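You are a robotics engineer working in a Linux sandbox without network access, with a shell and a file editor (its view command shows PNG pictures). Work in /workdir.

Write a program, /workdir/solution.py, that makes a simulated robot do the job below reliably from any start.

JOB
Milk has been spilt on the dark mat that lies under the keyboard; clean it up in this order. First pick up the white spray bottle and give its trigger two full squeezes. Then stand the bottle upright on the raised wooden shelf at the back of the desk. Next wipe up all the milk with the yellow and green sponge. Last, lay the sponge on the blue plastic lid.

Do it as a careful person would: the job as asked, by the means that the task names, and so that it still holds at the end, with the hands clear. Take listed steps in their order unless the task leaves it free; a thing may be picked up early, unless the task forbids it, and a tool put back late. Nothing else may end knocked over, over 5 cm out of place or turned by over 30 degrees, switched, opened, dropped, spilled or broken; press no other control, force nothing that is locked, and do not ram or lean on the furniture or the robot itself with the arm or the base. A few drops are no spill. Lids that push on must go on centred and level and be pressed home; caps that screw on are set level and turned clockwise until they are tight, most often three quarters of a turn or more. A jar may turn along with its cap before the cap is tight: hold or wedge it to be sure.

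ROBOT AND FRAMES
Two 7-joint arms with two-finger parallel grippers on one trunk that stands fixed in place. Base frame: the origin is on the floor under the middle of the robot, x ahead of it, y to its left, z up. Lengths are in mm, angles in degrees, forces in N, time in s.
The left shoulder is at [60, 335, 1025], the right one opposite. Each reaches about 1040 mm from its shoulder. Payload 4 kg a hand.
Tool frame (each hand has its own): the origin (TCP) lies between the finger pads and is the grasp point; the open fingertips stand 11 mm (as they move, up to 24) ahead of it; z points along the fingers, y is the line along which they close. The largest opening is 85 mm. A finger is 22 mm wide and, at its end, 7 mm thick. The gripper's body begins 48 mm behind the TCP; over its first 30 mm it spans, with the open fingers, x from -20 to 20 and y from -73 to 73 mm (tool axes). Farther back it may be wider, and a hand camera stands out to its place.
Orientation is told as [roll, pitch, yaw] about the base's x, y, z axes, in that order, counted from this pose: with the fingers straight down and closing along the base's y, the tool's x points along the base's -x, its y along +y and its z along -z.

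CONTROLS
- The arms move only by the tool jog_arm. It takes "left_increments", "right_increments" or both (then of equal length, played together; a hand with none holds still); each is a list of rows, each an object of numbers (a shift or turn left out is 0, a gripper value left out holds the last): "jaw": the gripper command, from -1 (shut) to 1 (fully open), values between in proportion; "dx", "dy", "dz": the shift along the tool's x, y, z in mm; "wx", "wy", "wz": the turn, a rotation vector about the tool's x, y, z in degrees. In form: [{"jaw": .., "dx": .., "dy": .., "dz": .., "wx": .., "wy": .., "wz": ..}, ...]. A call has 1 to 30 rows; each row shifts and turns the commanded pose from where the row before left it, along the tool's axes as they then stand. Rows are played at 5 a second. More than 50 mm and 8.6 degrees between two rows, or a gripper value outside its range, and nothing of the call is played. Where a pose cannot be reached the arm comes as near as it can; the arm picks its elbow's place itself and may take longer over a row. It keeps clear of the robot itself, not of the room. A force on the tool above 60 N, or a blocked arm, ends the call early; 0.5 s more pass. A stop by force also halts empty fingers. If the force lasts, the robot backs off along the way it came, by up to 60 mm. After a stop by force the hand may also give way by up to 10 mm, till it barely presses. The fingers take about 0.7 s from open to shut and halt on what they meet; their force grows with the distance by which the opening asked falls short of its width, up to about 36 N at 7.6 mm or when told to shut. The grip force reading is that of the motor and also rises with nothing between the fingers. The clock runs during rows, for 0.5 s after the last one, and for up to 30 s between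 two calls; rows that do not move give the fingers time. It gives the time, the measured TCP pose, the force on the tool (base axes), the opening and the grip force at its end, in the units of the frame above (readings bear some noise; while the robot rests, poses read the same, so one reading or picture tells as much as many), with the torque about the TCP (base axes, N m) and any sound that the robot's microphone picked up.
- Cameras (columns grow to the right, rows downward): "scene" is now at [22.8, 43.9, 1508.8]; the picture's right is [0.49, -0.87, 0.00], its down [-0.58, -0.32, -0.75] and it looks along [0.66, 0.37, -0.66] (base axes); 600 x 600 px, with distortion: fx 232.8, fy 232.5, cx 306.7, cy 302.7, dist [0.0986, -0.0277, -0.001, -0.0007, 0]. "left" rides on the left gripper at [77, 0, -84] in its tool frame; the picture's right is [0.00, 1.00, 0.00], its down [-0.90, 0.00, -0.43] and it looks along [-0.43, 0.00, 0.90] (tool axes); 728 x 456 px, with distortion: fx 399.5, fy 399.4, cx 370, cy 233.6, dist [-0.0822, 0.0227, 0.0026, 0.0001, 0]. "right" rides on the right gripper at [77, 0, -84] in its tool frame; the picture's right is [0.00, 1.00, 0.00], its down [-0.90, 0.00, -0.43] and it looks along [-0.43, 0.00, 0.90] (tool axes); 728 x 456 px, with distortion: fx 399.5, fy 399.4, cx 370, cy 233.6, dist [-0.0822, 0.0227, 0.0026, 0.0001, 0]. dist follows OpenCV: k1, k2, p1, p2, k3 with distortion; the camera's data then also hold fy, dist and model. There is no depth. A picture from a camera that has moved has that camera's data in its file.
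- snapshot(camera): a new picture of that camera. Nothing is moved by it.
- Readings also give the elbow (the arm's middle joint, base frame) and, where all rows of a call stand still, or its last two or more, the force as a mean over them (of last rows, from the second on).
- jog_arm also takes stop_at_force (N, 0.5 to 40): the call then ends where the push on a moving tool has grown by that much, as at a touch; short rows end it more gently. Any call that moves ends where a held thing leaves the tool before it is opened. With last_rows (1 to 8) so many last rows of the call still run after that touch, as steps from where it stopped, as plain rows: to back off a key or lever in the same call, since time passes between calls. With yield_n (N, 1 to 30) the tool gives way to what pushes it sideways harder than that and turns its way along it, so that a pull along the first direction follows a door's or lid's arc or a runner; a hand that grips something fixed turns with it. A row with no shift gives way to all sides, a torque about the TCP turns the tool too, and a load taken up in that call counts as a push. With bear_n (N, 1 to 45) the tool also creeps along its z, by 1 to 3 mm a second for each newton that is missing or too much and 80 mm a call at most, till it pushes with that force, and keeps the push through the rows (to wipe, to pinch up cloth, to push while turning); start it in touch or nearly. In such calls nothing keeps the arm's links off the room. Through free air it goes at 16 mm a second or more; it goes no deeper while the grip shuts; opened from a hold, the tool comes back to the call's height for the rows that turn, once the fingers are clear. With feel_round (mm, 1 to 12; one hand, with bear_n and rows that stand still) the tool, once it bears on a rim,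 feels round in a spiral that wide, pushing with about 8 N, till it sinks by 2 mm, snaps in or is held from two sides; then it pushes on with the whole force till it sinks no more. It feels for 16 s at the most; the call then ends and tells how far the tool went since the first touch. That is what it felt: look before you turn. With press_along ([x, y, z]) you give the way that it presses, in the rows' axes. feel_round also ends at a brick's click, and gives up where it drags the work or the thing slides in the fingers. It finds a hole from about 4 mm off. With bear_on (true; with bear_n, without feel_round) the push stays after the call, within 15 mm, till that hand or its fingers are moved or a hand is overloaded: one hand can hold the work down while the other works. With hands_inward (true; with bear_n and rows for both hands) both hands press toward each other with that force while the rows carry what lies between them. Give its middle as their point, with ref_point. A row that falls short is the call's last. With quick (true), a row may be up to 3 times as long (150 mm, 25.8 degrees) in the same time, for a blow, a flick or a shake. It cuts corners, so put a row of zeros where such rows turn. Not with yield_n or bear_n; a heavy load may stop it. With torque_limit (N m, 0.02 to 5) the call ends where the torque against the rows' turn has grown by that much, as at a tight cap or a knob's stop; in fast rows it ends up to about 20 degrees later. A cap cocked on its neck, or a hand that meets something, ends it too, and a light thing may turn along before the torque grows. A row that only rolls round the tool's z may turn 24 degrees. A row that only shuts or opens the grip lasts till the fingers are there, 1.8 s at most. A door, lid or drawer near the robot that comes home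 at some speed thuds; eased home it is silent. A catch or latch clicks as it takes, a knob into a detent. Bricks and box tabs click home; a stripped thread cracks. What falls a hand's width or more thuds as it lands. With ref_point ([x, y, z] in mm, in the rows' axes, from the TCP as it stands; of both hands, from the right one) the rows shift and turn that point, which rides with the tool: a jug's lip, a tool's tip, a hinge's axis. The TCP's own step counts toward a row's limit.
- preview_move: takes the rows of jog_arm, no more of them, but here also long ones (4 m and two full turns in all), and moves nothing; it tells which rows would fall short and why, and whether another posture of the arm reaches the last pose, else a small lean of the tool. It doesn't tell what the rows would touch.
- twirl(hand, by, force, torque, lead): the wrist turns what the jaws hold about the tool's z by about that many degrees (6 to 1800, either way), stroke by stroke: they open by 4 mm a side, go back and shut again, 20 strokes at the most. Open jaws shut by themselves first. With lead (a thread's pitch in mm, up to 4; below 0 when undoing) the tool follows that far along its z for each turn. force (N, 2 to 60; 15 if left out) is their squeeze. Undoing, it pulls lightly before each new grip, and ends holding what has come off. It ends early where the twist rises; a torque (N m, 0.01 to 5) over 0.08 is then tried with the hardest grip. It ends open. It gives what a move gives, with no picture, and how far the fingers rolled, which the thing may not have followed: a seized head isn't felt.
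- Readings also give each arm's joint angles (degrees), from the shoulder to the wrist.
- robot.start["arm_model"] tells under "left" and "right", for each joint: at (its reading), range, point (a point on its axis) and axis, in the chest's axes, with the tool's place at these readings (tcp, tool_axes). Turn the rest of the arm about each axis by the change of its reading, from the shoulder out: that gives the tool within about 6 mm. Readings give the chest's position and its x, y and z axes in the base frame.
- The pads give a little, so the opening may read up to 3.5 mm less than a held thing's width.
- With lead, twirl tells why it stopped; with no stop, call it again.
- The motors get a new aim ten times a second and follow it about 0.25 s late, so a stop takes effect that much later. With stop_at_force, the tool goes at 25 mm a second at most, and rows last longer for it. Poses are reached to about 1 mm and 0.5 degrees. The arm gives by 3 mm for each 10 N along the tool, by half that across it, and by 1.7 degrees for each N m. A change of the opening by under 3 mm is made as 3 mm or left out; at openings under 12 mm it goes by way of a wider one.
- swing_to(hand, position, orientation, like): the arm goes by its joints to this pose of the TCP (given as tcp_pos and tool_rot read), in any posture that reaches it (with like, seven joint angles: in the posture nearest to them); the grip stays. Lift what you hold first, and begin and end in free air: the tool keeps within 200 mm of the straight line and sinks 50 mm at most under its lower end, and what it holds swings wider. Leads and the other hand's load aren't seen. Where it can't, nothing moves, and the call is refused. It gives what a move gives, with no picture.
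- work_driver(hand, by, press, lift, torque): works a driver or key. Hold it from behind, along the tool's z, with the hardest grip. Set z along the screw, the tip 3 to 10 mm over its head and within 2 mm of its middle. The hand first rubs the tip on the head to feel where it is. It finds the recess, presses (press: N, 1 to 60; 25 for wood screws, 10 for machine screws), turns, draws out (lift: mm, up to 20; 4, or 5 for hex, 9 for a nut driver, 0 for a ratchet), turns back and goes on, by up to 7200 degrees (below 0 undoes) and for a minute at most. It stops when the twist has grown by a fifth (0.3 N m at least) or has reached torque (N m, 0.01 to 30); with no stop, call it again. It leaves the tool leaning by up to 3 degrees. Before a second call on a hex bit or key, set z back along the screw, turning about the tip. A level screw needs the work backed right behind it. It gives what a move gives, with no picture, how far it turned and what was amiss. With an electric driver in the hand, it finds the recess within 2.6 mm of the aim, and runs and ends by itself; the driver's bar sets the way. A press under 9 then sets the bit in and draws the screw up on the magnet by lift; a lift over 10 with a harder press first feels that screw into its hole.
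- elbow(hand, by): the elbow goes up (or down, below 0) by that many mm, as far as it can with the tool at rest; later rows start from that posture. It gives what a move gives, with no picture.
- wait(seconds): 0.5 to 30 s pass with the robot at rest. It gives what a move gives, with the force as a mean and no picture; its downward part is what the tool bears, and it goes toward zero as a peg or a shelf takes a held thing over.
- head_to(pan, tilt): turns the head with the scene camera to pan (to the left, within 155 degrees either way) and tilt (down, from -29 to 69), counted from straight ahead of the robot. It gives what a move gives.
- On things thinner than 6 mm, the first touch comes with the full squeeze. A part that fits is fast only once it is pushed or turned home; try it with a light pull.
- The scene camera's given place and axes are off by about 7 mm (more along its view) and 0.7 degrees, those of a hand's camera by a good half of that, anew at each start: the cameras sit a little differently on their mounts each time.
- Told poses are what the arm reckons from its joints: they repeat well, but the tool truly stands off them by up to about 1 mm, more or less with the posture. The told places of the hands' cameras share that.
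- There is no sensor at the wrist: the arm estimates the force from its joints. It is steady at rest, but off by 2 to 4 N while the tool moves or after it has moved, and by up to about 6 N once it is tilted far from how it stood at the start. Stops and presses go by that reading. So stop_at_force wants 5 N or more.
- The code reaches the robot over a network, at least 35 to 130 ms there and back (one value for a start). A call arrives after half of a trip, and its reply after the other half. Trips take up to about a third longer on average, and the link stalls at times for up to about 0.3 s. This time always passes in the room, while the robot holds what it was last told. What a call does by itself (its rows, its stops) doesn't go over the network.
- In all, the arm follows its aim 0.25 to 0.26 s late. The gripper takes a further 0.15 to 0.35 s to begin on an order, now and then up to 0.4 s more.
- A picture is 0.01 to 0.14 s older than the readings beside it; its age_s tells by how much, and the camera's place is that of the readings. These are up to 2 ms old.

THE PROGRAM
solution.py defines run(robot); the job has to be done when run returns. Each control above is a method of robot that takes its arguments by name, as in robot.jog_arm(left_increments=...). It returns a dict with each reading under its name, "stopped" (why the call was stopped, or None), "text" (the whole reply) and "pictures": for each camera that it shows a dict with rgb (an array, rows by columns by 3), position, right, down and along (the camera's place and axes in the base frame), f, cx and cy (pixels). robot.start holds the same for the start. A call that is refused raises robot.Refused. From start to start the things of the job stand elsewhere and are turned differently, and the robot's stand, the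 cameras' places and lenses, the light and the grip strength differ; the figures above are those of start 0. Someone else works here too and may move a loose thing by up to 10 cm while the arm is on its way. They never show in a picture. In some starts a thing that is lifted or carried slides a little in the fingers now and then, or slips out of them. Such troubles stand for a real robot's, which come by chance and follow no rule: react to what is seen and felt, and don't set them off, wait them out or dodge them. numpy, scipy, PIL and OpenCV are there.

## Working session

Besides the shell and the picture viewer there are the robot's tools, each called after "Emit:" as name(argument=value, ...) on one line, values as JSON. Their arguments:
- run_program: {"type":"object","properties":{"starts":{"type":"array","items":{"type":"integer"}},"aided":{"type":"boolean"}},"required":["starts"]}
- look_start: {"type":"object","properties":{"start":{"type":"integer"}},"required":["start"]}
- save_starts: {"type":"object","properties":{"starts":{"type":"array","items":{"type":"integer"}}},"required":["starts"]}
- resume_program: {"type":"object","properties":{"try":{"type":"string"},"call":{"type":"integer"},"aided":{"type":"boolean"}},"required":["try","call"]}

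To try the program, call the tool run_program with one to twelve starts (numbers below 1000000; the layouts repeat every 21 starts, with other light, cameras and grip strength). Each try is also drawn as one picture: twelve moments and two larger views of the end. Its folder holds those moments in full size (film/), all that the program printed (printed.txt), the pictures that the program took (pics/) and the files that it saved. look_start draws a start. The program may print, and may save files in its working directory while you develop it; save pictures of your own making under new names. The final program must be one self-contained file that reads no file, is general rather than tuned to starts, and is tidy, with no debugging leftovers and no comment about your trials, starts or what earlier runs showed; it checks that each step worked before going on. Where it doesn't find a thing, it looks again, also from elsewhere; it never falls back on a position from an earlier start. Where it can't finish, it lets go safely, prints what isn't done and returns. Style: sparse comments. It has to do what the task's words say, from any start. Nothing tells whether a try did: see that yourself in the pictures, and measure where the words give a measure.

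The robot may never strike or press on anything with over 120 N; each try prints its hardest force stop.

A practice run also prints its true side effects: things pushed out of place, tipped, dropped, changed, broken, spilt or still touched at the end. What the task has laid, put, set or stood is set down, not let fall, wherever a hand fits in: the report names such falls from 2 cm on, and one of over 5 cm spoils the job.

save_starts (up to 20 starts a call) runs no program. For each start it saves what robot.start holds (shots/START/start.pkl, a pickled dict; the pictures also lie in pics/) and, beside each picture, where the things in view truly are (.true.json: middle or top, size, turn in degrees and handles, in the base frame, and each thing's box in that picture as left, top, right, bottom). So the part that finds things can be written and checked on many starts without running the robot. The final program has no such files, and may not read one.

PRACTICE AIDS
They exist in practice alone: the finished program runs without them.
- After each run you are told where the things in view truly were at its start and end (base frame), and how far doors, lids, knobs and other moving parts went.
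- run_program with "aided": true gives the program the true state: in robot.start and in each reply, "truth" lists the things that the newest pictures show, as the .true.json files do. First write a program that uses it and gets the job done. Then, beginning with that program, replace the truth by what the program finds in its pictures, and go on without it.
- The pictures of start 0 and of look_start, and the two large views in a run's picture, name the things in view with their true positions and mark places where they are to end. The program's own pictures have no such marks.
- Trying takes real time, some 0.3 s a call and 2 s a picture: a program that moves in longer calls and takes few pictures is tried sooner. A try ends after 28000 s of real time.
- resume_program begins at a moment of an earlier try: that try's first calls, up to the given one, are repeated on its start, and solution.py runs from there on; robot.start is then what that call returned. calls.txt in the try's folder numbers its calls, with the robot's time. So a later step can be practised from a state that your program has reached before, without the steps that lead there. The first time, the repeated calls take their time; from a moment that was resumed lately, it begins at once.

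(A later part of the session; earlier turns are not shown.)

```bash
cd /workdir; ls; ls src dev; wc -l src/*; cat build.sh; cat src/a_geometry.py
```

```text
build.sh
dev
pics
runs
shots
solution.py
src
start0
tab.py
dev:
base.py
clean.py
e1.py
e2.py
e3.py
e4.py
e5.py
e6.py
e7.py
fake.py
kin.py
mont.py
t1.py
t2.py
t3.py
t4.py
t5.py
t6.py
t7.py
util.py
vt.py

src:
a_geometry.py
b_vision.py
c_arm.py
d_job.py
   90 src/a_geometry.py
  320 src/b_vision.py
  272 src/c_arm.py
  623 src/d_job.py
 1305 total
#!/bin/bash
cd /workdir
cat src/a_geometry.py src/b_vision.py src/c_arm.py src/d_job.py > dev/clean.py
if [ "$1" = dbg ]; then cat dev/clean.py dev/dbg.py > solution.py; else cp dev/clean.py solution.py; fi
"""Squeeze the spray bottle twice, shelve it, wipe up the milk and lay the sponge on the lid.

Poses are 4 x 4 matrices in the base frame, in mm. The desk's frame has x toward the
desk's back and y to its left; the bottle's frame has x from its nozzle to its tail.
"""
import itertools
from collections import namedtuple

import cv2
import numpy as np
from scipy.ndimage import map_coordinates
from scipy.spatial.transform import Rotation

DESK_Z, LID_Z, SHELF_Z = 705, 728, 915


class Trouble(Exception):
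    """A step cannot go on as it was planned."""


# ---------------------------------------------------------------- poses

def shift(x=0.0, y=0.0, z=0.0):
    pose = np.eye(4)
    pose[:3, 3] = x, y, z
    return pose


def turn(axes, angles):
    pose = np.eye(4)
    pose[:3, :3] = Rotation.from_euler(axes, angles, degrees=True).as_matrix()
    return pose


FINGERS_DOWN = turn('y', 180)


def aim(heading, pitch):
    """Tool orientation with the fingers pitched below the heading and the camera on top."""
    return turn('z', heading) @ turn('y', pitch + 90) @ turn('z', 180)


def apply(pose, points):
    return np.asarray(points, float) @ pose[:3, :3].T + pose[:3, 3]


def bearing(start, end):
    return np.degrees(np.arctan2(end[1] - start[1], end[0] - start[0]))


def heading_of(pose):
    return bearing((0, 0), pose[:2, 0])


def wrap(angle):
    return (angle + 180) % 360 - 180


def rotation_vector(a, b):
    return Rotation.from_matrix(a[:3, :3].T @ b[:3, :3]).as_rotvec(degrees=True)


def gap(a, b):
    """Distance and angle between two poses."""
    return np.linalg.norm(a[:3, 3] - b[:3, 3]), np.linalg.norm(rotation_vector(a, b))


def raised(pose, height):
    return shift(z=height) @ pose


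def backed(pose, distance):
    return pose @ shift(z=-distance)


def subdivide(start, route, step, angle):
    poses = []
    for end in route:
        distance, swing = gap(start, end)
        count = max(1, int(np.ceil(max(distance / step, swing / angle))))
        parts = np.arange(1, count + 1)[:, None] / count
        leg = np.tile(np.eye(4), (count, 1, 1))
        leg[:, :3, :3] = start[:3, :3] @ Rotation.from_rotvec(
            parts * rotation_vector(start, end), degrees=True).as_matrix()
        leg[:, :3, 3] = start[:3, 3] + parts * (end[:3, 3] - start[:3, 3])
        poses.extend(leg)
        start = end
    return poses
```

```bash
cd /workdir; cat src/b_vision.py
```

```text
# ---------------------------------------------------------------- shapes

def cuboid(xs, ys, zs):
    return np.array(list(itertools.product(xs, ys, zs)), float)


def oval(*rings):
    """Points on level ellipses, each given as (half length, half width, height)."""
    t = np.linspace(0, 2 * np.pi, 16, endpoint=False)
    return np.array([(a * np.cos(k), b * np.sin(k), z) for a, b, z in rings for k in t])


def slab(outline, half_width):
    return np.array([(x, y, z) for x, z in outline for y in (-half_width, half_width)], float)


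def rounded(length, width, radius, zs):
    corners = cuboid((radius - length / 2, length / 2 - radius),
                     (radius - width / 2, width / 2 - radius), [0])
    return np.vstack([corner + oval(*[(radius, radius, z) for z in zs]) for corner in corners])


# A thing is a list of convex parts with their paints, the paint that it is known by,
# and the ways in which it can rest, the usual one first.
Thing = namedtuple('Thing', 'name parts mark rests')

BOTTLE = Thing('bottle', [
    (oval((49, 27, 1), (52, 29, 10), (52, 29, 98)), 'label'),
    (oval((52, 29, 98), (45, 27, 122), (18.5, 17, 171)), 'white'),
    (oval((18.5, 17, 171), (14, 14, 184)), 'white'),
    (oval((14, 14, 184), (14, 14, 207)), 'white'),
    (oval((16.3, 16.3, 207), (16.3, 16.3, 227)), 'teal'),
    (cuboid((-58, -45), (-7.5, 7.5), (253, 267)), 'teal'),
    (slab([(-47, 223), (-41, 223), (-42, 201), (-47, 201)], 6), 'teal'),
    (slab([(-39, 244), (-30, 240), (-41, 223), (-47, 223)], 6), 'teal'),
    (oval((10.5, 10.5, 227), (10.5, 10.5, 238)), 'teal'),
    (slab([(-45, 247), (-45, 269), (18, 269), (18, 237), (-22, 239)], 12), 'white'),
    (slab([(18, 237), (18, 269), (27, 261), (40, 233), (34, 227)], 12), 'white'),
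], 'teal', [shift(), shift(z=29) @ turn('x', 90), shift(z=29) @ turn('x', -90)])

SPONGE = Thing('sponge', [
    (rounded(90, 60, 6, (0, 24)), 'yellow'),
    (rounded(90, 60, 6, (24, 32)), 'green'),
], 'green', [shift(), shift(z=32) @ turn('x', 180), shift(y=16, z=30) @ turn('x', 90)])

LID = Thing('lid', [(rounded(400, 290, 40, (4, 20)), 'blue')], 'blue', [shift()])

# Borders of the bare wood of desk and shelf: two ends, and the way to the wooden side.
WOOD_EDGES = [
    ((-252, -410, DESK_Z), (-252, 165, DESK_Z), (1, 0, 0)),
    ((-245, 169, DESK_Z), (300, 169, DESK_Z), (0, -1, 0)),
    ((-245, -422, DESK_Z), (190, -413, DESK_Z), (0, 1, 0)),
    ((203, -425, DESK_Z), (192, -560, DESK_Z), (1, 0, 0)),
    ((555, -450, 1008), (555, 240, 1008), (0, 0, -1)),
    ((400, 254, 1003), (555, 254, 1003), (0, -1, 0)),
    ((400, -467, 1003), (555, -467, 1003), (0, 1, 0)),
]
BARE_MAT = [(185, -428), (175, -600), (135, -740), (100, -740), (-72, -588), (-260, -760),
            (-350, -700), (-290, -610), (-250, -520), (-238, -434)]


# ---------------------------------------------------------------- vision

class View:
    """An undistorted picture with its camera and, for each paint, the evidence per pixel."""

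    def __init__(self, picture, correction=(0, 0, 0)):
        self.lens = np.array([[picture['f'], 0, picture['cx']],
                              [0, picture.get('fy', picture['f']), picture['cy']], [0, 0, 1]])
        self.axes = np.column_stack([picture['right'], picture['down'], picture['along']])
        self.eye = np.asarray(picture['position'], float) + correction
        distortion = np.asarray(picture.get('dist', np.zeros(5)), float)
        rgb = np.ascontiguousarray(picture['rgb'], np.uint8)
        self.rgb = cv2.GaussianBlur(cv2.undistort(rgb, self.lens, distortion), (0, 0), 0.7)
        self.open = cv2.undistort(np.full(rgb.shape[:2], 255, np.uint8), self.lens, distortion) > 250
        hue, sat, val = np.moveaxis(
            cv2.cvtColor(self.rgb.astype(np.float32) / 255, cv2.COLOR_RGB2HSV), 2, 0)

        def tint(low, high, least_sat, least_val):
            return (hue > low) & (hue < high) & (sat > least_sat) & (val > least_val)

        teal, green = tint(168, 203, 0.33, 0.13), tint(85, 166, 0.22, 0.1)
        yellow, blue = tint(42, 85, 0.36, 0.15), tint(212, 240, 0.48, 0.27)
        self.wood = tint(12, 40, 0.36, 0.22)
        white = (sat < 0.24) & (val > 0.42)
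        dark = (val < 0.3) & ~teal & ~green & ~yellow
        self.paint = {'teal': teal, 'green': green, 'yellow': yellow, 'blue': blue,
                      'white': white, 'label': white | teal}
        self.evidence = {
            'teal': np.where(teal, 4.0, np.where(dark, -0.4, -4.0)),
            'white': np.where(white, 1.0, np.where(dark, -0.1, np.where(teal, -4.0, -1.0))),
            'label': np.where(white | teal, 0.7, np.where(self.wood | blue, -0.7, -0.1)),
            'green': np.where(green, 1.0, np.where(dark | yellow, -0.1, -1.0)),
            'yellow': np.where(yellow, 1.0, np.where(dark | green, -0.1, -1.0)),
            'blue': np.where(blue, 1.0, np.where(self.wood, -1.0, -0.05)),
        }

    def project(self, points):
        local = (points - self.eye) @ self.axes
        return (local @ self.lens[:2].T) / np.maximum(local[..., 2:], 1.0), local[..., 2]

    def sample(self, image, points):
        pixels, depth = self.project(points)
        values = map_coordinates(image.astype(np.float32), np.moveaxis(pixels[..., ::-1], -1, 0),
                                 order=1)
        return values * (depth > 1)

    def at_height(self, pixel, height):
        ray = self.axes @ np.linalg.solve(self.lens, [*pixel, 1])
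        return self.eye + ray * (height - self.eye[2]) / min(ray[2], -1e-6)

    def hide(self, points):
        """Leave out whatever lies behind the hull of these points."""
        pixels, depth = self.project(points)
        if depth.min() > 1:
            cover = np.zeros(self.open.shape, np.uint8)
            cv2.fillConvexPoly(cover, cv2.convexHull(pixels.astype(np.int32)), 1)
            self.open &= cover == 0

    def render(self, thing, pose):
        """Yield, for each paint of the thing, a window of the picture and its mask in it."""
        drawn = [(*self.project(apply(pose, points)), paint) for points, paint in thing.parts]
        drawn = sorted((d for d in drawn if d[1].min() > 10), key=lambda d: -d[1].mean())
        if not drawn:
            return
        pixels = np.vstack([d[0] for d in drawn])
        low = np.maximum(pixels.min(0), 0).astype(int)
        high = np.minimum(pixels.max(0) + 2, self.open.shape[::-1]).astype(int)
        if (high <= low).any():
            return
        window = np.s_[low[1]:high[1], low[0]:high[0]]
        paints = sorted({d[2] for d in drawn})
        labels = np.zeros((high - low)[::-1], np.uint8)
        for pixels, _, paint in drawn:
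            hull = cv2.convexHull(np.round((pixels - low) * 8).astype(np.int32))
            cv2.fillConvexPoly(labels, hull, paints.index(paint) + 1, shift=3)
        labels *= self.open[window]
        for index, paint in enumerate(paints):
            yield paint, window, labels == index + 1


def match(views, thing, pose, paints=None):
    return sum(view.evidence[paint][window][mask].sum()
               for view in views for paint, window, mask in view.render(thing, pose)
               if paints is None or paint in paints)


def shows(view, thing, pose):
    """Whether the picture has the thing's paints where this pose puts them."""
    for paint, window, mask in view.render(thing, pose):
        if paint == thing.mark and view.paint[paint][window][mask].sum() >= max(25, 0.55 * mask.sum()):
            return match([view], thing, pose) > 0
    return False


def climb(score, pose, moves, sizes):
    """Improve a pose by trying each move, a function of pose and size, in both directions."""
    best = score(pose)
    for size in sizes:
        for _ in range(12):
            before = best
            for move, sign in itertools.product(moves, (1, -1)):
                trial = move(pose, sign * size)
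                value = score(trial)
                if value > best:
                    pose, best = trial, value
            if best == before:
                break
    return pose, best


def level_moves(degrees_per_mm):
    def spin(pose, size):
        return shift(*pose[:3, 3]) @ turn('z', size * degrees_per_mm) @ shift(*-pose[:3, 3]) @ pose

    def slide(angle):
        return lambda pose, size: shift(size * np.cos(angle), size * np.sin(angle)) @ pose

    return [spin] + [slide(angle) for angle in np.radians([0, 45, 90, 135])]


def search(views, thing, supported, hint=None):
    """The resting pose of the thing that fits the pictures best, or None if none fits."""
    def score(pose):
        return match(views, thing, pose)

    anchors = [points.mean(0) for points, paint in thing.parts if paint == thing.mark][:3]
    blobs = []
    for view in views:
        marked = (view.paint[thing.mark] & view.open).astype(np.uint8)
        _, _, stats, middles = cv2.connectedComponentsWithStats(marked)
        largest = 1 + np.argsort(-stats[1:, cv2.CC_STAT_AREA])[:6]
        blobs += [(view, middles[i]) for i in largest if stats[i, cv2.CC_STAT_AREA] >= 12]
    starts = [] if hint is None else [hint]
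    for rest in thing.rests:
        guesses = []
        for yaw, height in itertools.product(range(0, 360, 30), (DESK_Z, LID_Z, SHELF_Z)):
            turned = shift(z=height) @ turn('z', yaw) @ rest
            for (view, pixel), anchor in itertools.product(blobs, apply(turned, anchors)):
                pose = shift(*view.at_height(pixel, anchor[2]) - anchor) @ turned
                if supported(pose, height):
                    guesses.append(pose)
        starts += sorted(guesses, key=score)[-4 if rest is thing.rests[0] else -2:]
    if not starts:
        return None
    fits = [climb(score, pose, level_moves(1.5), (12, 6, 3)) for pose in starts]
    pose, _ = climb(score, max(fits, key=lambda fit: fit[1])[0], level_moves(1.5), (3, 1.5, 0.7))
    return pose if any(shows(view, thing, pose) for view in views) else None


def hanging_pose(view, expected):
    """The bottle's pose in a grip on its head, where it may have slid and swung."""
    moves = [lambda pose, size: pose @ shift(x=size), lambda pose, size: pose @ shift(z=size),
             lambda pose, size: pose @ shift(z=215) @ turn('y', size) @ shift(z=-215)]
    fits = [climb(lambda pose: match([view], BOTTLE, pose, ['teal']), raised(expected, -sag),
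                  moves, (4, 2, 1, 0.5)) for sag in (0, 10, 20)]
    pose, _ = max(fits, key=lambda fit: fit[1])
    return pose if shows(view, BOTTLE, pose) else None


def fit_desk(views, lid):
    """Lay the borders of desk, mat and shelf on the pictures, starting from the lid."""
    inside, outside = [], []
    for start, end, inward in WOOD_EDGES:
        points = np.linspace(start, end, int(np.linalg.norm(np.subtract(end, start)) / 15))
        for offset in (4, 10, 25):
            inside.append(points + offset * np.array(inward))
            outside.append(points - offset * np.array(inward))
    pairs = np.stack([np.vstack(inside), np.vstack(outside)])

    def contrast(pose):
        points = apply(pose, pairs)
        total = 0
        for view in views:
            wood = view.sample(view.wood, points)
            total += ((wood[0] - wood[1]) * view.sample(view.open, points).min(0)).sum()
        return total / pairs.shape[1]

    heading = heading_of(lid)
    if abs(wrap(heading - bearing((0, 0), lid[:2, 3]))) > 90:
        heading += 180
    guesses = [shift(*lid[:2, 3]) @ turn('z', heading + yaw) @ shift(x, y) for x, y, yaw in
               itertools.product(range(-90, 91, 45), range(-90, 91, 45), range(-24, 25, 8))]
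    fits = [climb(contrast, pose, level_moves(0.2), (16, 8, 4, 2))
            for pose in sorted(guesses, key=contrast)[-3:]]
    desk, quality = max(fits, key=lambda fit: fit[1])
    return desk if quality > 0.3 else None


def mounting_error(view, tool):
    """How far a hand's camera sits off its told place, from the pale strips on its open fingers."""
    on, off = [], []
    for side in (1, -1):
        for z in np.linspace(-23, 9, 14):
            on += [(10, side * 45.6, z), (10, side * 49.6, z)]
            off += [(10, side * 44.4, z), (10, side * 50.8, z)]
        for y in np.linspace(46, 49.2, 5):
            on += [(10, side * y, -24), (10, side * y, 9.8)]
            off += [(10, side * y, -25.4), (10, side * y, 11.4)]
    shade = np.log(view.rgb + 12.0).mean(2)
    error = np.zeros(3)
    for steps in (np.arange(-12, 12.1), np.arange(-1, 1.1, 0.25)):
        trials = error + cuboid(steps, steps, steps)
        strip, beside = (view.sample(shade, apply(tool, np.array(points) - trials[:, None]))
                         for points in (on, off))
        sharpness = np.minimum(np.abs(strip - beside), 0.6).mean(1)
        error = trials[sharpness.argmax()]
    return error if sharpness.max() > 0.25 else np.zeros(3)


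class MatMap:
    """The bare part of the mat as seen from straight above, one pixel to the mm."""

    def __init__(self, view, desk):
        outline = np.array(BARE_MAT)
        low, high = outline.min(0), outline.max(0)
        xs, ys = np.meshgrid(np.arange(low[0], high[0]), np.arange(low[1], high[1]))
        self.points = apply(desk, np.stack([xs, ys, np.full(xs.shape, DESK_Z + 1)], -1))
        self.to_map = shift(*-low) @ np.linalg.inv(desk)
        bare = cv2.fillPoly(np.zeros(xs.shape, np.uint8), [(outline - low).astype(np.int32)], 1)
        self.seen = (bare > 0) & (view.sample(view.open, self.points) > 0.99)
        self.shade = view.sample(view.rgb.min(2), self.points)

    def patches(self, mask, least_area):
        count, labels, stats, _ = cv2.connectedComponentsWithStats(mask.astype(np.uint8))
        return [labels == i for i in range(1, count) if stats[i, cv2.CC_STAT_AREA] >= least_area]

    def puddles(self):
        """Solid pale patches with a sharp rim, unlike worn flecks or glare."""
        def disc(size):
            return cv2.getStructuringElement(cv2.MORPH_ELLIPSE, (size, size))

        if not self.seen.any():
            return []
        shade = np.where(self.seen, self.shade, np.median(self.shade[self.seen])).astype(np.uint8)
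        above = cv2.morphologyEx(shade, cv2.MORPH_TOPHAT, np.ones((121, 121), np.uint8))
        solid = cv2.morphologyEx(above, cv2.MORPH_OPEN, disc(15))
        found = []
        for patch in self.patches(solid > max(30, 0.55 * solid.max()), 250):
            patch = patch.astype(np.uint8)
            rim = cv2.dilate(patch, disc(17)) > cv2.dilate(patch, disc(9))
            if self.seen[rim].mean() > 0.8 and np.median(shade[patch > 0]) > 1.4 * np.median(shade[rim]):
                found.append(patch > 0)
        return found

    def leftovers(self, before, puddle):
        """Film and beads of milk, told from the mat's own marks by the picture before wiping."""
        wet = np.zeros(self.seen.shape, np.uint8)
        columns, rows, _ = np.round(apply(self.to_map, puddle)).astype(int).T
        wet[rows, columns] = 1
        wet = cv2.dilate(wet, np.ones((11, 11), np.uint8))
        near = cv2.dilate(wet, np.ones((121, 121), np.uint8)).astype(bool) & self.seen & before.seen
        dry = near & (wet == 0)
        clean = cv2.inpaint(before.shade.astype(np.uint8), wet, 7, cv2.INPAINT_TELEA)
        shade = self.shade * np.median(before.shade[dry]) / np.median(self.shade[dry])
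        excess = shade - cv2.dilate(clean, np.ones((5, 5), np.uint8))
        film = cv2.blur(np.clip(excess, -20, 20), (11, 11)) > 8
        return self.patches(film & near, 150) + self.patches((excess > 35) & near, 2)
```

```bash
cd /workdir; cat src/c_arm.py
```

```text
# ---------------------------------------------------------------- obstacles

def block(frame, low, high, pad=0.0):
    """A box between two corners in a frame, grown all round by pad."""
    low, high = np.array(low, float), np.array(high, float)
    return frame @ shift(*(low + high) / 2), (high - low) / 2, pad


def rod(start, end, radius):
    line = end - start
    frame = shift(*start) @ turn('yz', [np.degrees(np.arctan2(np.hypot(*line[:2]), line[2])),
                                        bearing(start, end)])
    return block(frame, (0, 0, 0), (0, 0, np.linalg.norm(line)), radius)


def furniture(desk):
    keyboard = desk @ shift(-76, -600) @ turn('z', -45)
    monitor = desk @ shift(260, -700) @ turn('z', -45)
    return [
        block(desk, (-1200, -1500, 0), (600, 600, DESK_Z)),
        block(desk, (275, -467, DESK_Z), (560, 255, SHELF_Z)),
        block(desk, (275, -470, SHELF_Z), (560, -440, 1010)),
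        block(desk, (275, 228, SHELF_Z), (560, 258, 1010)),
        block(desk, (535, -467, SHELF_Z), (560, 255, 1010)),
        block(desk, (590, -1500, 0), (700, 1000, 2500)),
        block(desk, (250, -730, DESK_Z), (600, -470, 1030)),
        rod(apply(desk, (23, 50, 821)), apply(desk, (-4, 450, 832)), 30),
        block(keyboard, (0, -480, DESK_Z), (220, 0, 740)),
        block(monitor, (-40, -640, DESK_Z), (200, 40, 1200)),
    ]


TRUNK = [
    block(shift(), (-130, -520, 0), (190, 520, 745)),
    rod(np.array([60, 335, 745.]), np.array([60, 335, 1025.]), 55),
    rod(np.array([60, -335, 745.]), np.array([60, -335, 1025.]), 55),
    rod(np.array([-40, 0, 745.]), np.array([-40, 0, 1500.]), 60),
    rod(np.array([0, 0, 1450.]), np.array([0, 0, 1550.]), 100),
]

# Balls as (x, y, z, radius): a hand in its tool frame, and the loads in their own frames.
HAND_BALLS = np.array([(0, 46, 0, 12), (0, -46, 0, 12), (0, 52, -58, 24), (0, -52, -58, 24),
                       (77, 0, -96, 32), (0, 0, -90, 44), (0, 0, -165, 66), (0, 0, -240, 52)], float)
LOAD_BALLS = {
    'bottle': np.array([(24, 0, 48, 32), (-24, 0, 48, 32), (20, 0, 100, 33), (-20, 0, 100, 33),
                        (0, 0, 160, 28), (18, 0, 245, 30), (-35, 0, 240, 30)], float),
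    'sponge': np.array([(x, y, 27, 12) for x in (-38, 0, 38) for y in (-22, 0, 22)], float),
}


def moved(pose, balls):
    return np.column_stack([apply(pose, balls[:, :3]), balls[:, 3]])


class Obstacles:
    def __init__(self, blocks):
        frames, halves, self.pads = map(np.array, zip(*blocks))
        self.axes = np.hstack(list(frames[:, :3, :3]))
        self.offsets = np.einsum('mj,mji->mi', frames[:, :3, 3], frames[:, :3, :3]).ravel()
        self.halves = halves.ravel()

    def clearance(self, centres, radii):
        beyond = np.maximum(np.abs(centres @ self.axes - self.offsets) - self.halves, 0) ** 2
        distances = np.sqrt(beyond[..., 0::3] + beyond[..., 1::3] + beyond[..., 2::3]) - self.pads
        return (distances.min(-1) - radii).min(-1)


# ---------------------------------------------------------------- arms

class Arm:
    """Kinematics of one arm, for many postures at once."""

    def __init__(self, model, chest):
        self.reference = np.array(model['at'], float)
        self.low, self.high = np.array(model['range'], float).T
        self.points = apply(chest, model['point'])
        axes = np.array(model['axis'], float) @ chest[:3, :3].T
        self.axes = axes / np.linalg.norm(axes, axis=1)[:, None]
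        self.skews = np.array([np.cross(np.eye(3), axis) for axis in self.axes])
        self.tool = shift(*model['tcp'])
        self.tool[:3, :3] = np.array(model['tool_axes']).T
        self.tool = chest @ self.tool
        tool, joints, axes = (part[0] for part in self.forward(np.zeros((1, 7))))
        self.shoulder, self.upright = joints[1], tool[:3, :3]
        self.upper, self.fore, self.hand = np.diff([*joints[[1, 3, 5], 2], tool[2, 3]])
        self.signs = np.round(axes[:, 1] + axes[:, 2])

    def forward(self, q):
        """Tool poses, and a point on each joint's axis with its direction."""
        angles = np.radians(q - self.reference)[..., None, None]
        turns = np.eye(3) + np.sin(angles) * self.skews + (1 - np.cos(angles)) * (self.skews @ self.skews)
        steps = np.tile(np.eye(4), (len(q), 7, 1, 1))
        steps[..., :3, :3] = turns
        steps[..., :3, 3] = self.points - np.einsum('njab,jb->nja', turns, self.points)
        for i in range(1, 7):
            steps[:, i] = steps[:, i - 1] @ steps[:, i]
        joints = np.einsum('njab,jb->nja', steps[..., :3, :3], self.points) + steps[..., :3, 3]
        return steps[:, 6] @ self.tool, joints, np.einsum('njab,jb->nja', steps[..., :3, :3], self.axes)

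    def stretch(self, pose):
        return np.linalg.norm(pose[:3, 3] - self.hand * pose[:3, 2] - self.shoulder)

    def reaches(self, route, spare=0):
        return all(255 + spare < self.stretch(pose) < self.upper + self.fore - 12 - spare for pose in route)

    def postures(self, pose):
        """Joint angles for a tool pose, with the elbow at places all round its upper arc."""
        if not self.reaches([pose]):
            return np.zeros((0, 7))
        wrist = pose[:3, 3] - self.hand * pose[:3, 2] - self.shoulder
        length = np.linalg.norm(wrist)
        line = wrist / length
        side = np.cross(line, (0, 0, 1))
        side /= np.linalg.norm(side)
        along = (self.upper ** 2 - self.fore ** 2 + length ** 2) / (2 * length)
        swivel, lean, bend = cuboid(np.radians(np.arange(-90, 91, 15)), (1, -1), (1, -1)).T
        elbow = along * line + np.sqrt(self.upper ** 2 - along ** 2) * (
            np.outer(np.cos(swivel), np.cross(side, line)) + np.outer(np.sin(swivel), side))

        def polar(direction, sign):
            return np.column_stack([np.arctan2(sign * direction[:, 1], sign * direction[:, 0]),
                                    sign * np.arccos(np.clip(direction[:, 2], -1, 1))])

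        first = polar(elbow / self.upper, lean)
        frame = Rotation.from_euler('ZY', first)
        second = polar(frame.inv().apply(wrist - elbow) / self.fore, 1)
        frame = frame * Rotation.from_euler('ZY', second)
        rest = frame.inv().as_matrix() @ pose[:3, :3] @ self.upright.T
        roll = np.arctan2(bend * rest[:, 2, 1], -bend * rest[:, 2, 0])
        q = np.degrees(np.column_stack([first, second, polar(rest[:, :, 2], bend), roll])) * self.signs
        return q[self.room(q) > 3]

    def room(self, q):
        return np.minimum(q - self.low, self.high - q).min(1)

    def clearance(self, q, obstacles, load=None):
        tool, joints, _ = self.forward(q)
        balls = HAND_BALLS if load is None else np.vstack([HAND_BALLS, load])
        hand = np.einsum('nab,kb->nka', tool[:, :3, :3], balls[:, :3]) + tool[:, None, :3, 3]
        shoulder, elbow, wrist = joints[:, 1:2], joints[:, 3:4], joints[:, 5:6]
        upper = shoulder + np.array([0.45, 0.65, 0.85, 1])[:, None] * (elbow - shoulder)
        fore = elbow + np.array([0.25, 0.5, 0.75, 1])[:, None] * (wrist - elbow)
        radii = np.r_[np.full(4, 70), np.full(4, 62), balls[:, 3]]
        own = np.linalg.norm(hand[:, :, None] - upper[:, None], axis=-1).min(2) - balls[:, 3] - 65
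        return np.minimum(obstacles.clearance(np.hstack([upper, fore, hand]), radii), own.min(1))

    def follow(self, q, start, route, obstacles, load=None, floor=0):
        """Play straight moves from each posture, as the controller would.

        Returns the end postures and their merit, which is -inf where the route fails.
        """
        q = np.array(q, float).reshape(-1, 7)
        slack = np.tile([30.0, 15.0, 20.0], (len(q), 1))
        alive = np.arange(len(q) if self.reaches(route) else 0)
        for pose in subdivide(start, route, 45, 10):
            if not len(alive):
                break
            now = q[alive]
            for _ in range(3):
                tool, joints, axes = self.forward(now)
                error = np.hstack([(pose[:3, 3] - tool[:, :3, 3]) / 300,
                                   np.cross(tool[:, :3, :3], pose[:3, :3], axis=-2).sum(2) / 2])
                jacobian = np.concatenate([np.cross(axes, tool[:, None, :3, 3] - joints) / 300, axes], 2)
                gram = jacobian.transpose(0, 2, 1) @ jacobian + 1e-3 * np.eye(6)
                now = now + np.degrees(jacobian @ np.linalg.solve(gram, error[..., None]))[..., 0]
            q[alive] = now
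            slack[alive] = np.minimum(slack[alive], np.column_stack(
                [self.room(now), self.clearance(now, obstacles, load), np.abs(now[:, 5])]))
            alive = alive[(slack[alive, 0] > 2) & (slack[alive, 1] > floor) & (np.abs(error).max(1) < 0.015)]
        merit = np.full(len(q), -np.inf)
        merit[alive] = slack[alive] @ (1, 1.5, 0.5)
        return q, merit

    def blocks(self, q):
        tool, joints, _ = (part[0] for part in self.forward(np.array([q])))
        return ([rod(joints[1], joints[3], 65), rod(joints[3], joints[5], 58)]
                + [block(tool, ball[:3], ball[:3], ball[3]) for ball in HAND_BALLS])


class Hand:
    """One arm with its gripper and camera."""

    def __init__(self, robot, name, readings):
        self.robot, self.name, self.readings = robot, name, readings
        chest = shift(*readings['chest position'])
        self.arm = Arm(readings['arm_model'][name], chest)
        self.camera_error = mounting_error(View(readings['pictures'][name]), self.pose)

    @property
    def pose(self):
        return (shift(*self.readings[self.name + '_tcp_pos'])
                @ turn('xyz', self.readings[self.name + '_tool_rot']) @ FINGERS_DOWN)

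    @property
    def joints(self):
        return np.array(self.readings[self.name + '_joint angles'], float)

    @property
    def width(self):
        return self.readings[self.name + '_grip_width']

    @property
    def grip(self):
        return self.readings[self.name + '_grip_force']

    def view(self, picture=None):
        if picture is None:
            self.readings.update(self.robot.wait(seconds=0.5))
            picture = self.robot.snapshot(camera=self.name)['pictures'][self.name]
        view = View(picture, self.pose[:3, :3] @ self.camera_error)
        for side in (1, -1):
            pad = side * (self.width / 2 + np.array([0.5, 12]))
            view.hide(apply(self.pose, cuboid((-11, 12), pad, (-30, 24 - 0.13 * self.width))))
            view.hide(apply(self.pose, cuboid((-15, 20), (pad[1] - side * 8, side * 75), (-55, -15))))
        return view

    def play(self, poses, openings=None, **options):
        """One row to each pose; returns why the call was stopped, if it was."""
        rows, last = [], self.pose
        for index, pose in enumerate(poses):
            step = np.r_[(np.linalg.inv(last) @ pose)[:3, 3], rotation_vector(last, pose)]
            rows.append(dict(zip(('dx', 'dy', 'dz', 'wx', 'wy', 'wz'), step.tolist())))
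            if openings is not None:
                rows[-1]['jaw'] = float(np.clip(openings[index] / 42.5 - 1, -1, 1))
            last = pose
        reply = self.robot.jog_arm(**{self.name + '_increments': rows}, **options)
        self.readings.update(reply)
        return reply['stopped']

    def jaw(self, opening):
        self.play([self.pose] * 6, [opening] * 6)

    def glide(self, route, step=40, angle=7):
        poses = subdivide(self.pose, route, step, angle)
        for first in range(0, len(poses), 30):
            stopped = self.play(poses[first:first + 30])
            distance, swing = gap(self.pose, poses[first:first + 30][-1])
            if stopped or distance > 9 or swing > 4:
                raise Trouble(f'the {self.name} arm did not get there: {stopped or "it fell short"}')

    def feel(self, pose, force, step=3):
        """Move toward a pose until something pushes back; returns whether it did."""
        return bool(self.play(subdivide(self.pose, [pose], step, 3)[:30], stop_at_force=force))

    def rehearse(self, route, obstacles, load=None):
        """The merit of a route from the present posture, which may itself be a tight one."""
        floor = min(0, self.arm.clearance(self.joints[None], obstacles, load)[0] - 2)
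        return self.arm.follow(self.joints, self.pose, route, obstacles, load, floor)

    def can_swing(self, goal, obstacles):
        count = 3 + int(np.abs(goal - self.joints).max() / 4)
        clear = self.arm.clearance(np.linspace(self.joints, goal, count), obstacles)
        return clear.min() > min(20, clear[0] - 2, clear[-1] - 2)

    def swing(self, goal):
        """Go straight in joint space, in pieces short enough to keep to that line."""
        start = self.joints
        count = int(np.ceil(np.abs(goal - start).max() / 45))
        for q in np.linspace(start, goal, count + 1)[1:]:
            pose = self.arm.forward(q[None])[0][0]
            angles = Rotation.from_matrix((pose @ FINGERS_DOWN)[:3, :3]).as_euler('xyz', degrees=True)
            try:
                reply = self.robot.swing_to(hand=self.name, position=pose[:3, 3].tolist(),
                                            orientation=angles.tolist(), like=q.tolist())
            except self.robot.Refused:
                return False
            self.readings.update(reply)
            if reply['stopped']:
                raise Trouble(f'the {self.name} arm was stopped: {reply["stopped"]}')
        return True
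```

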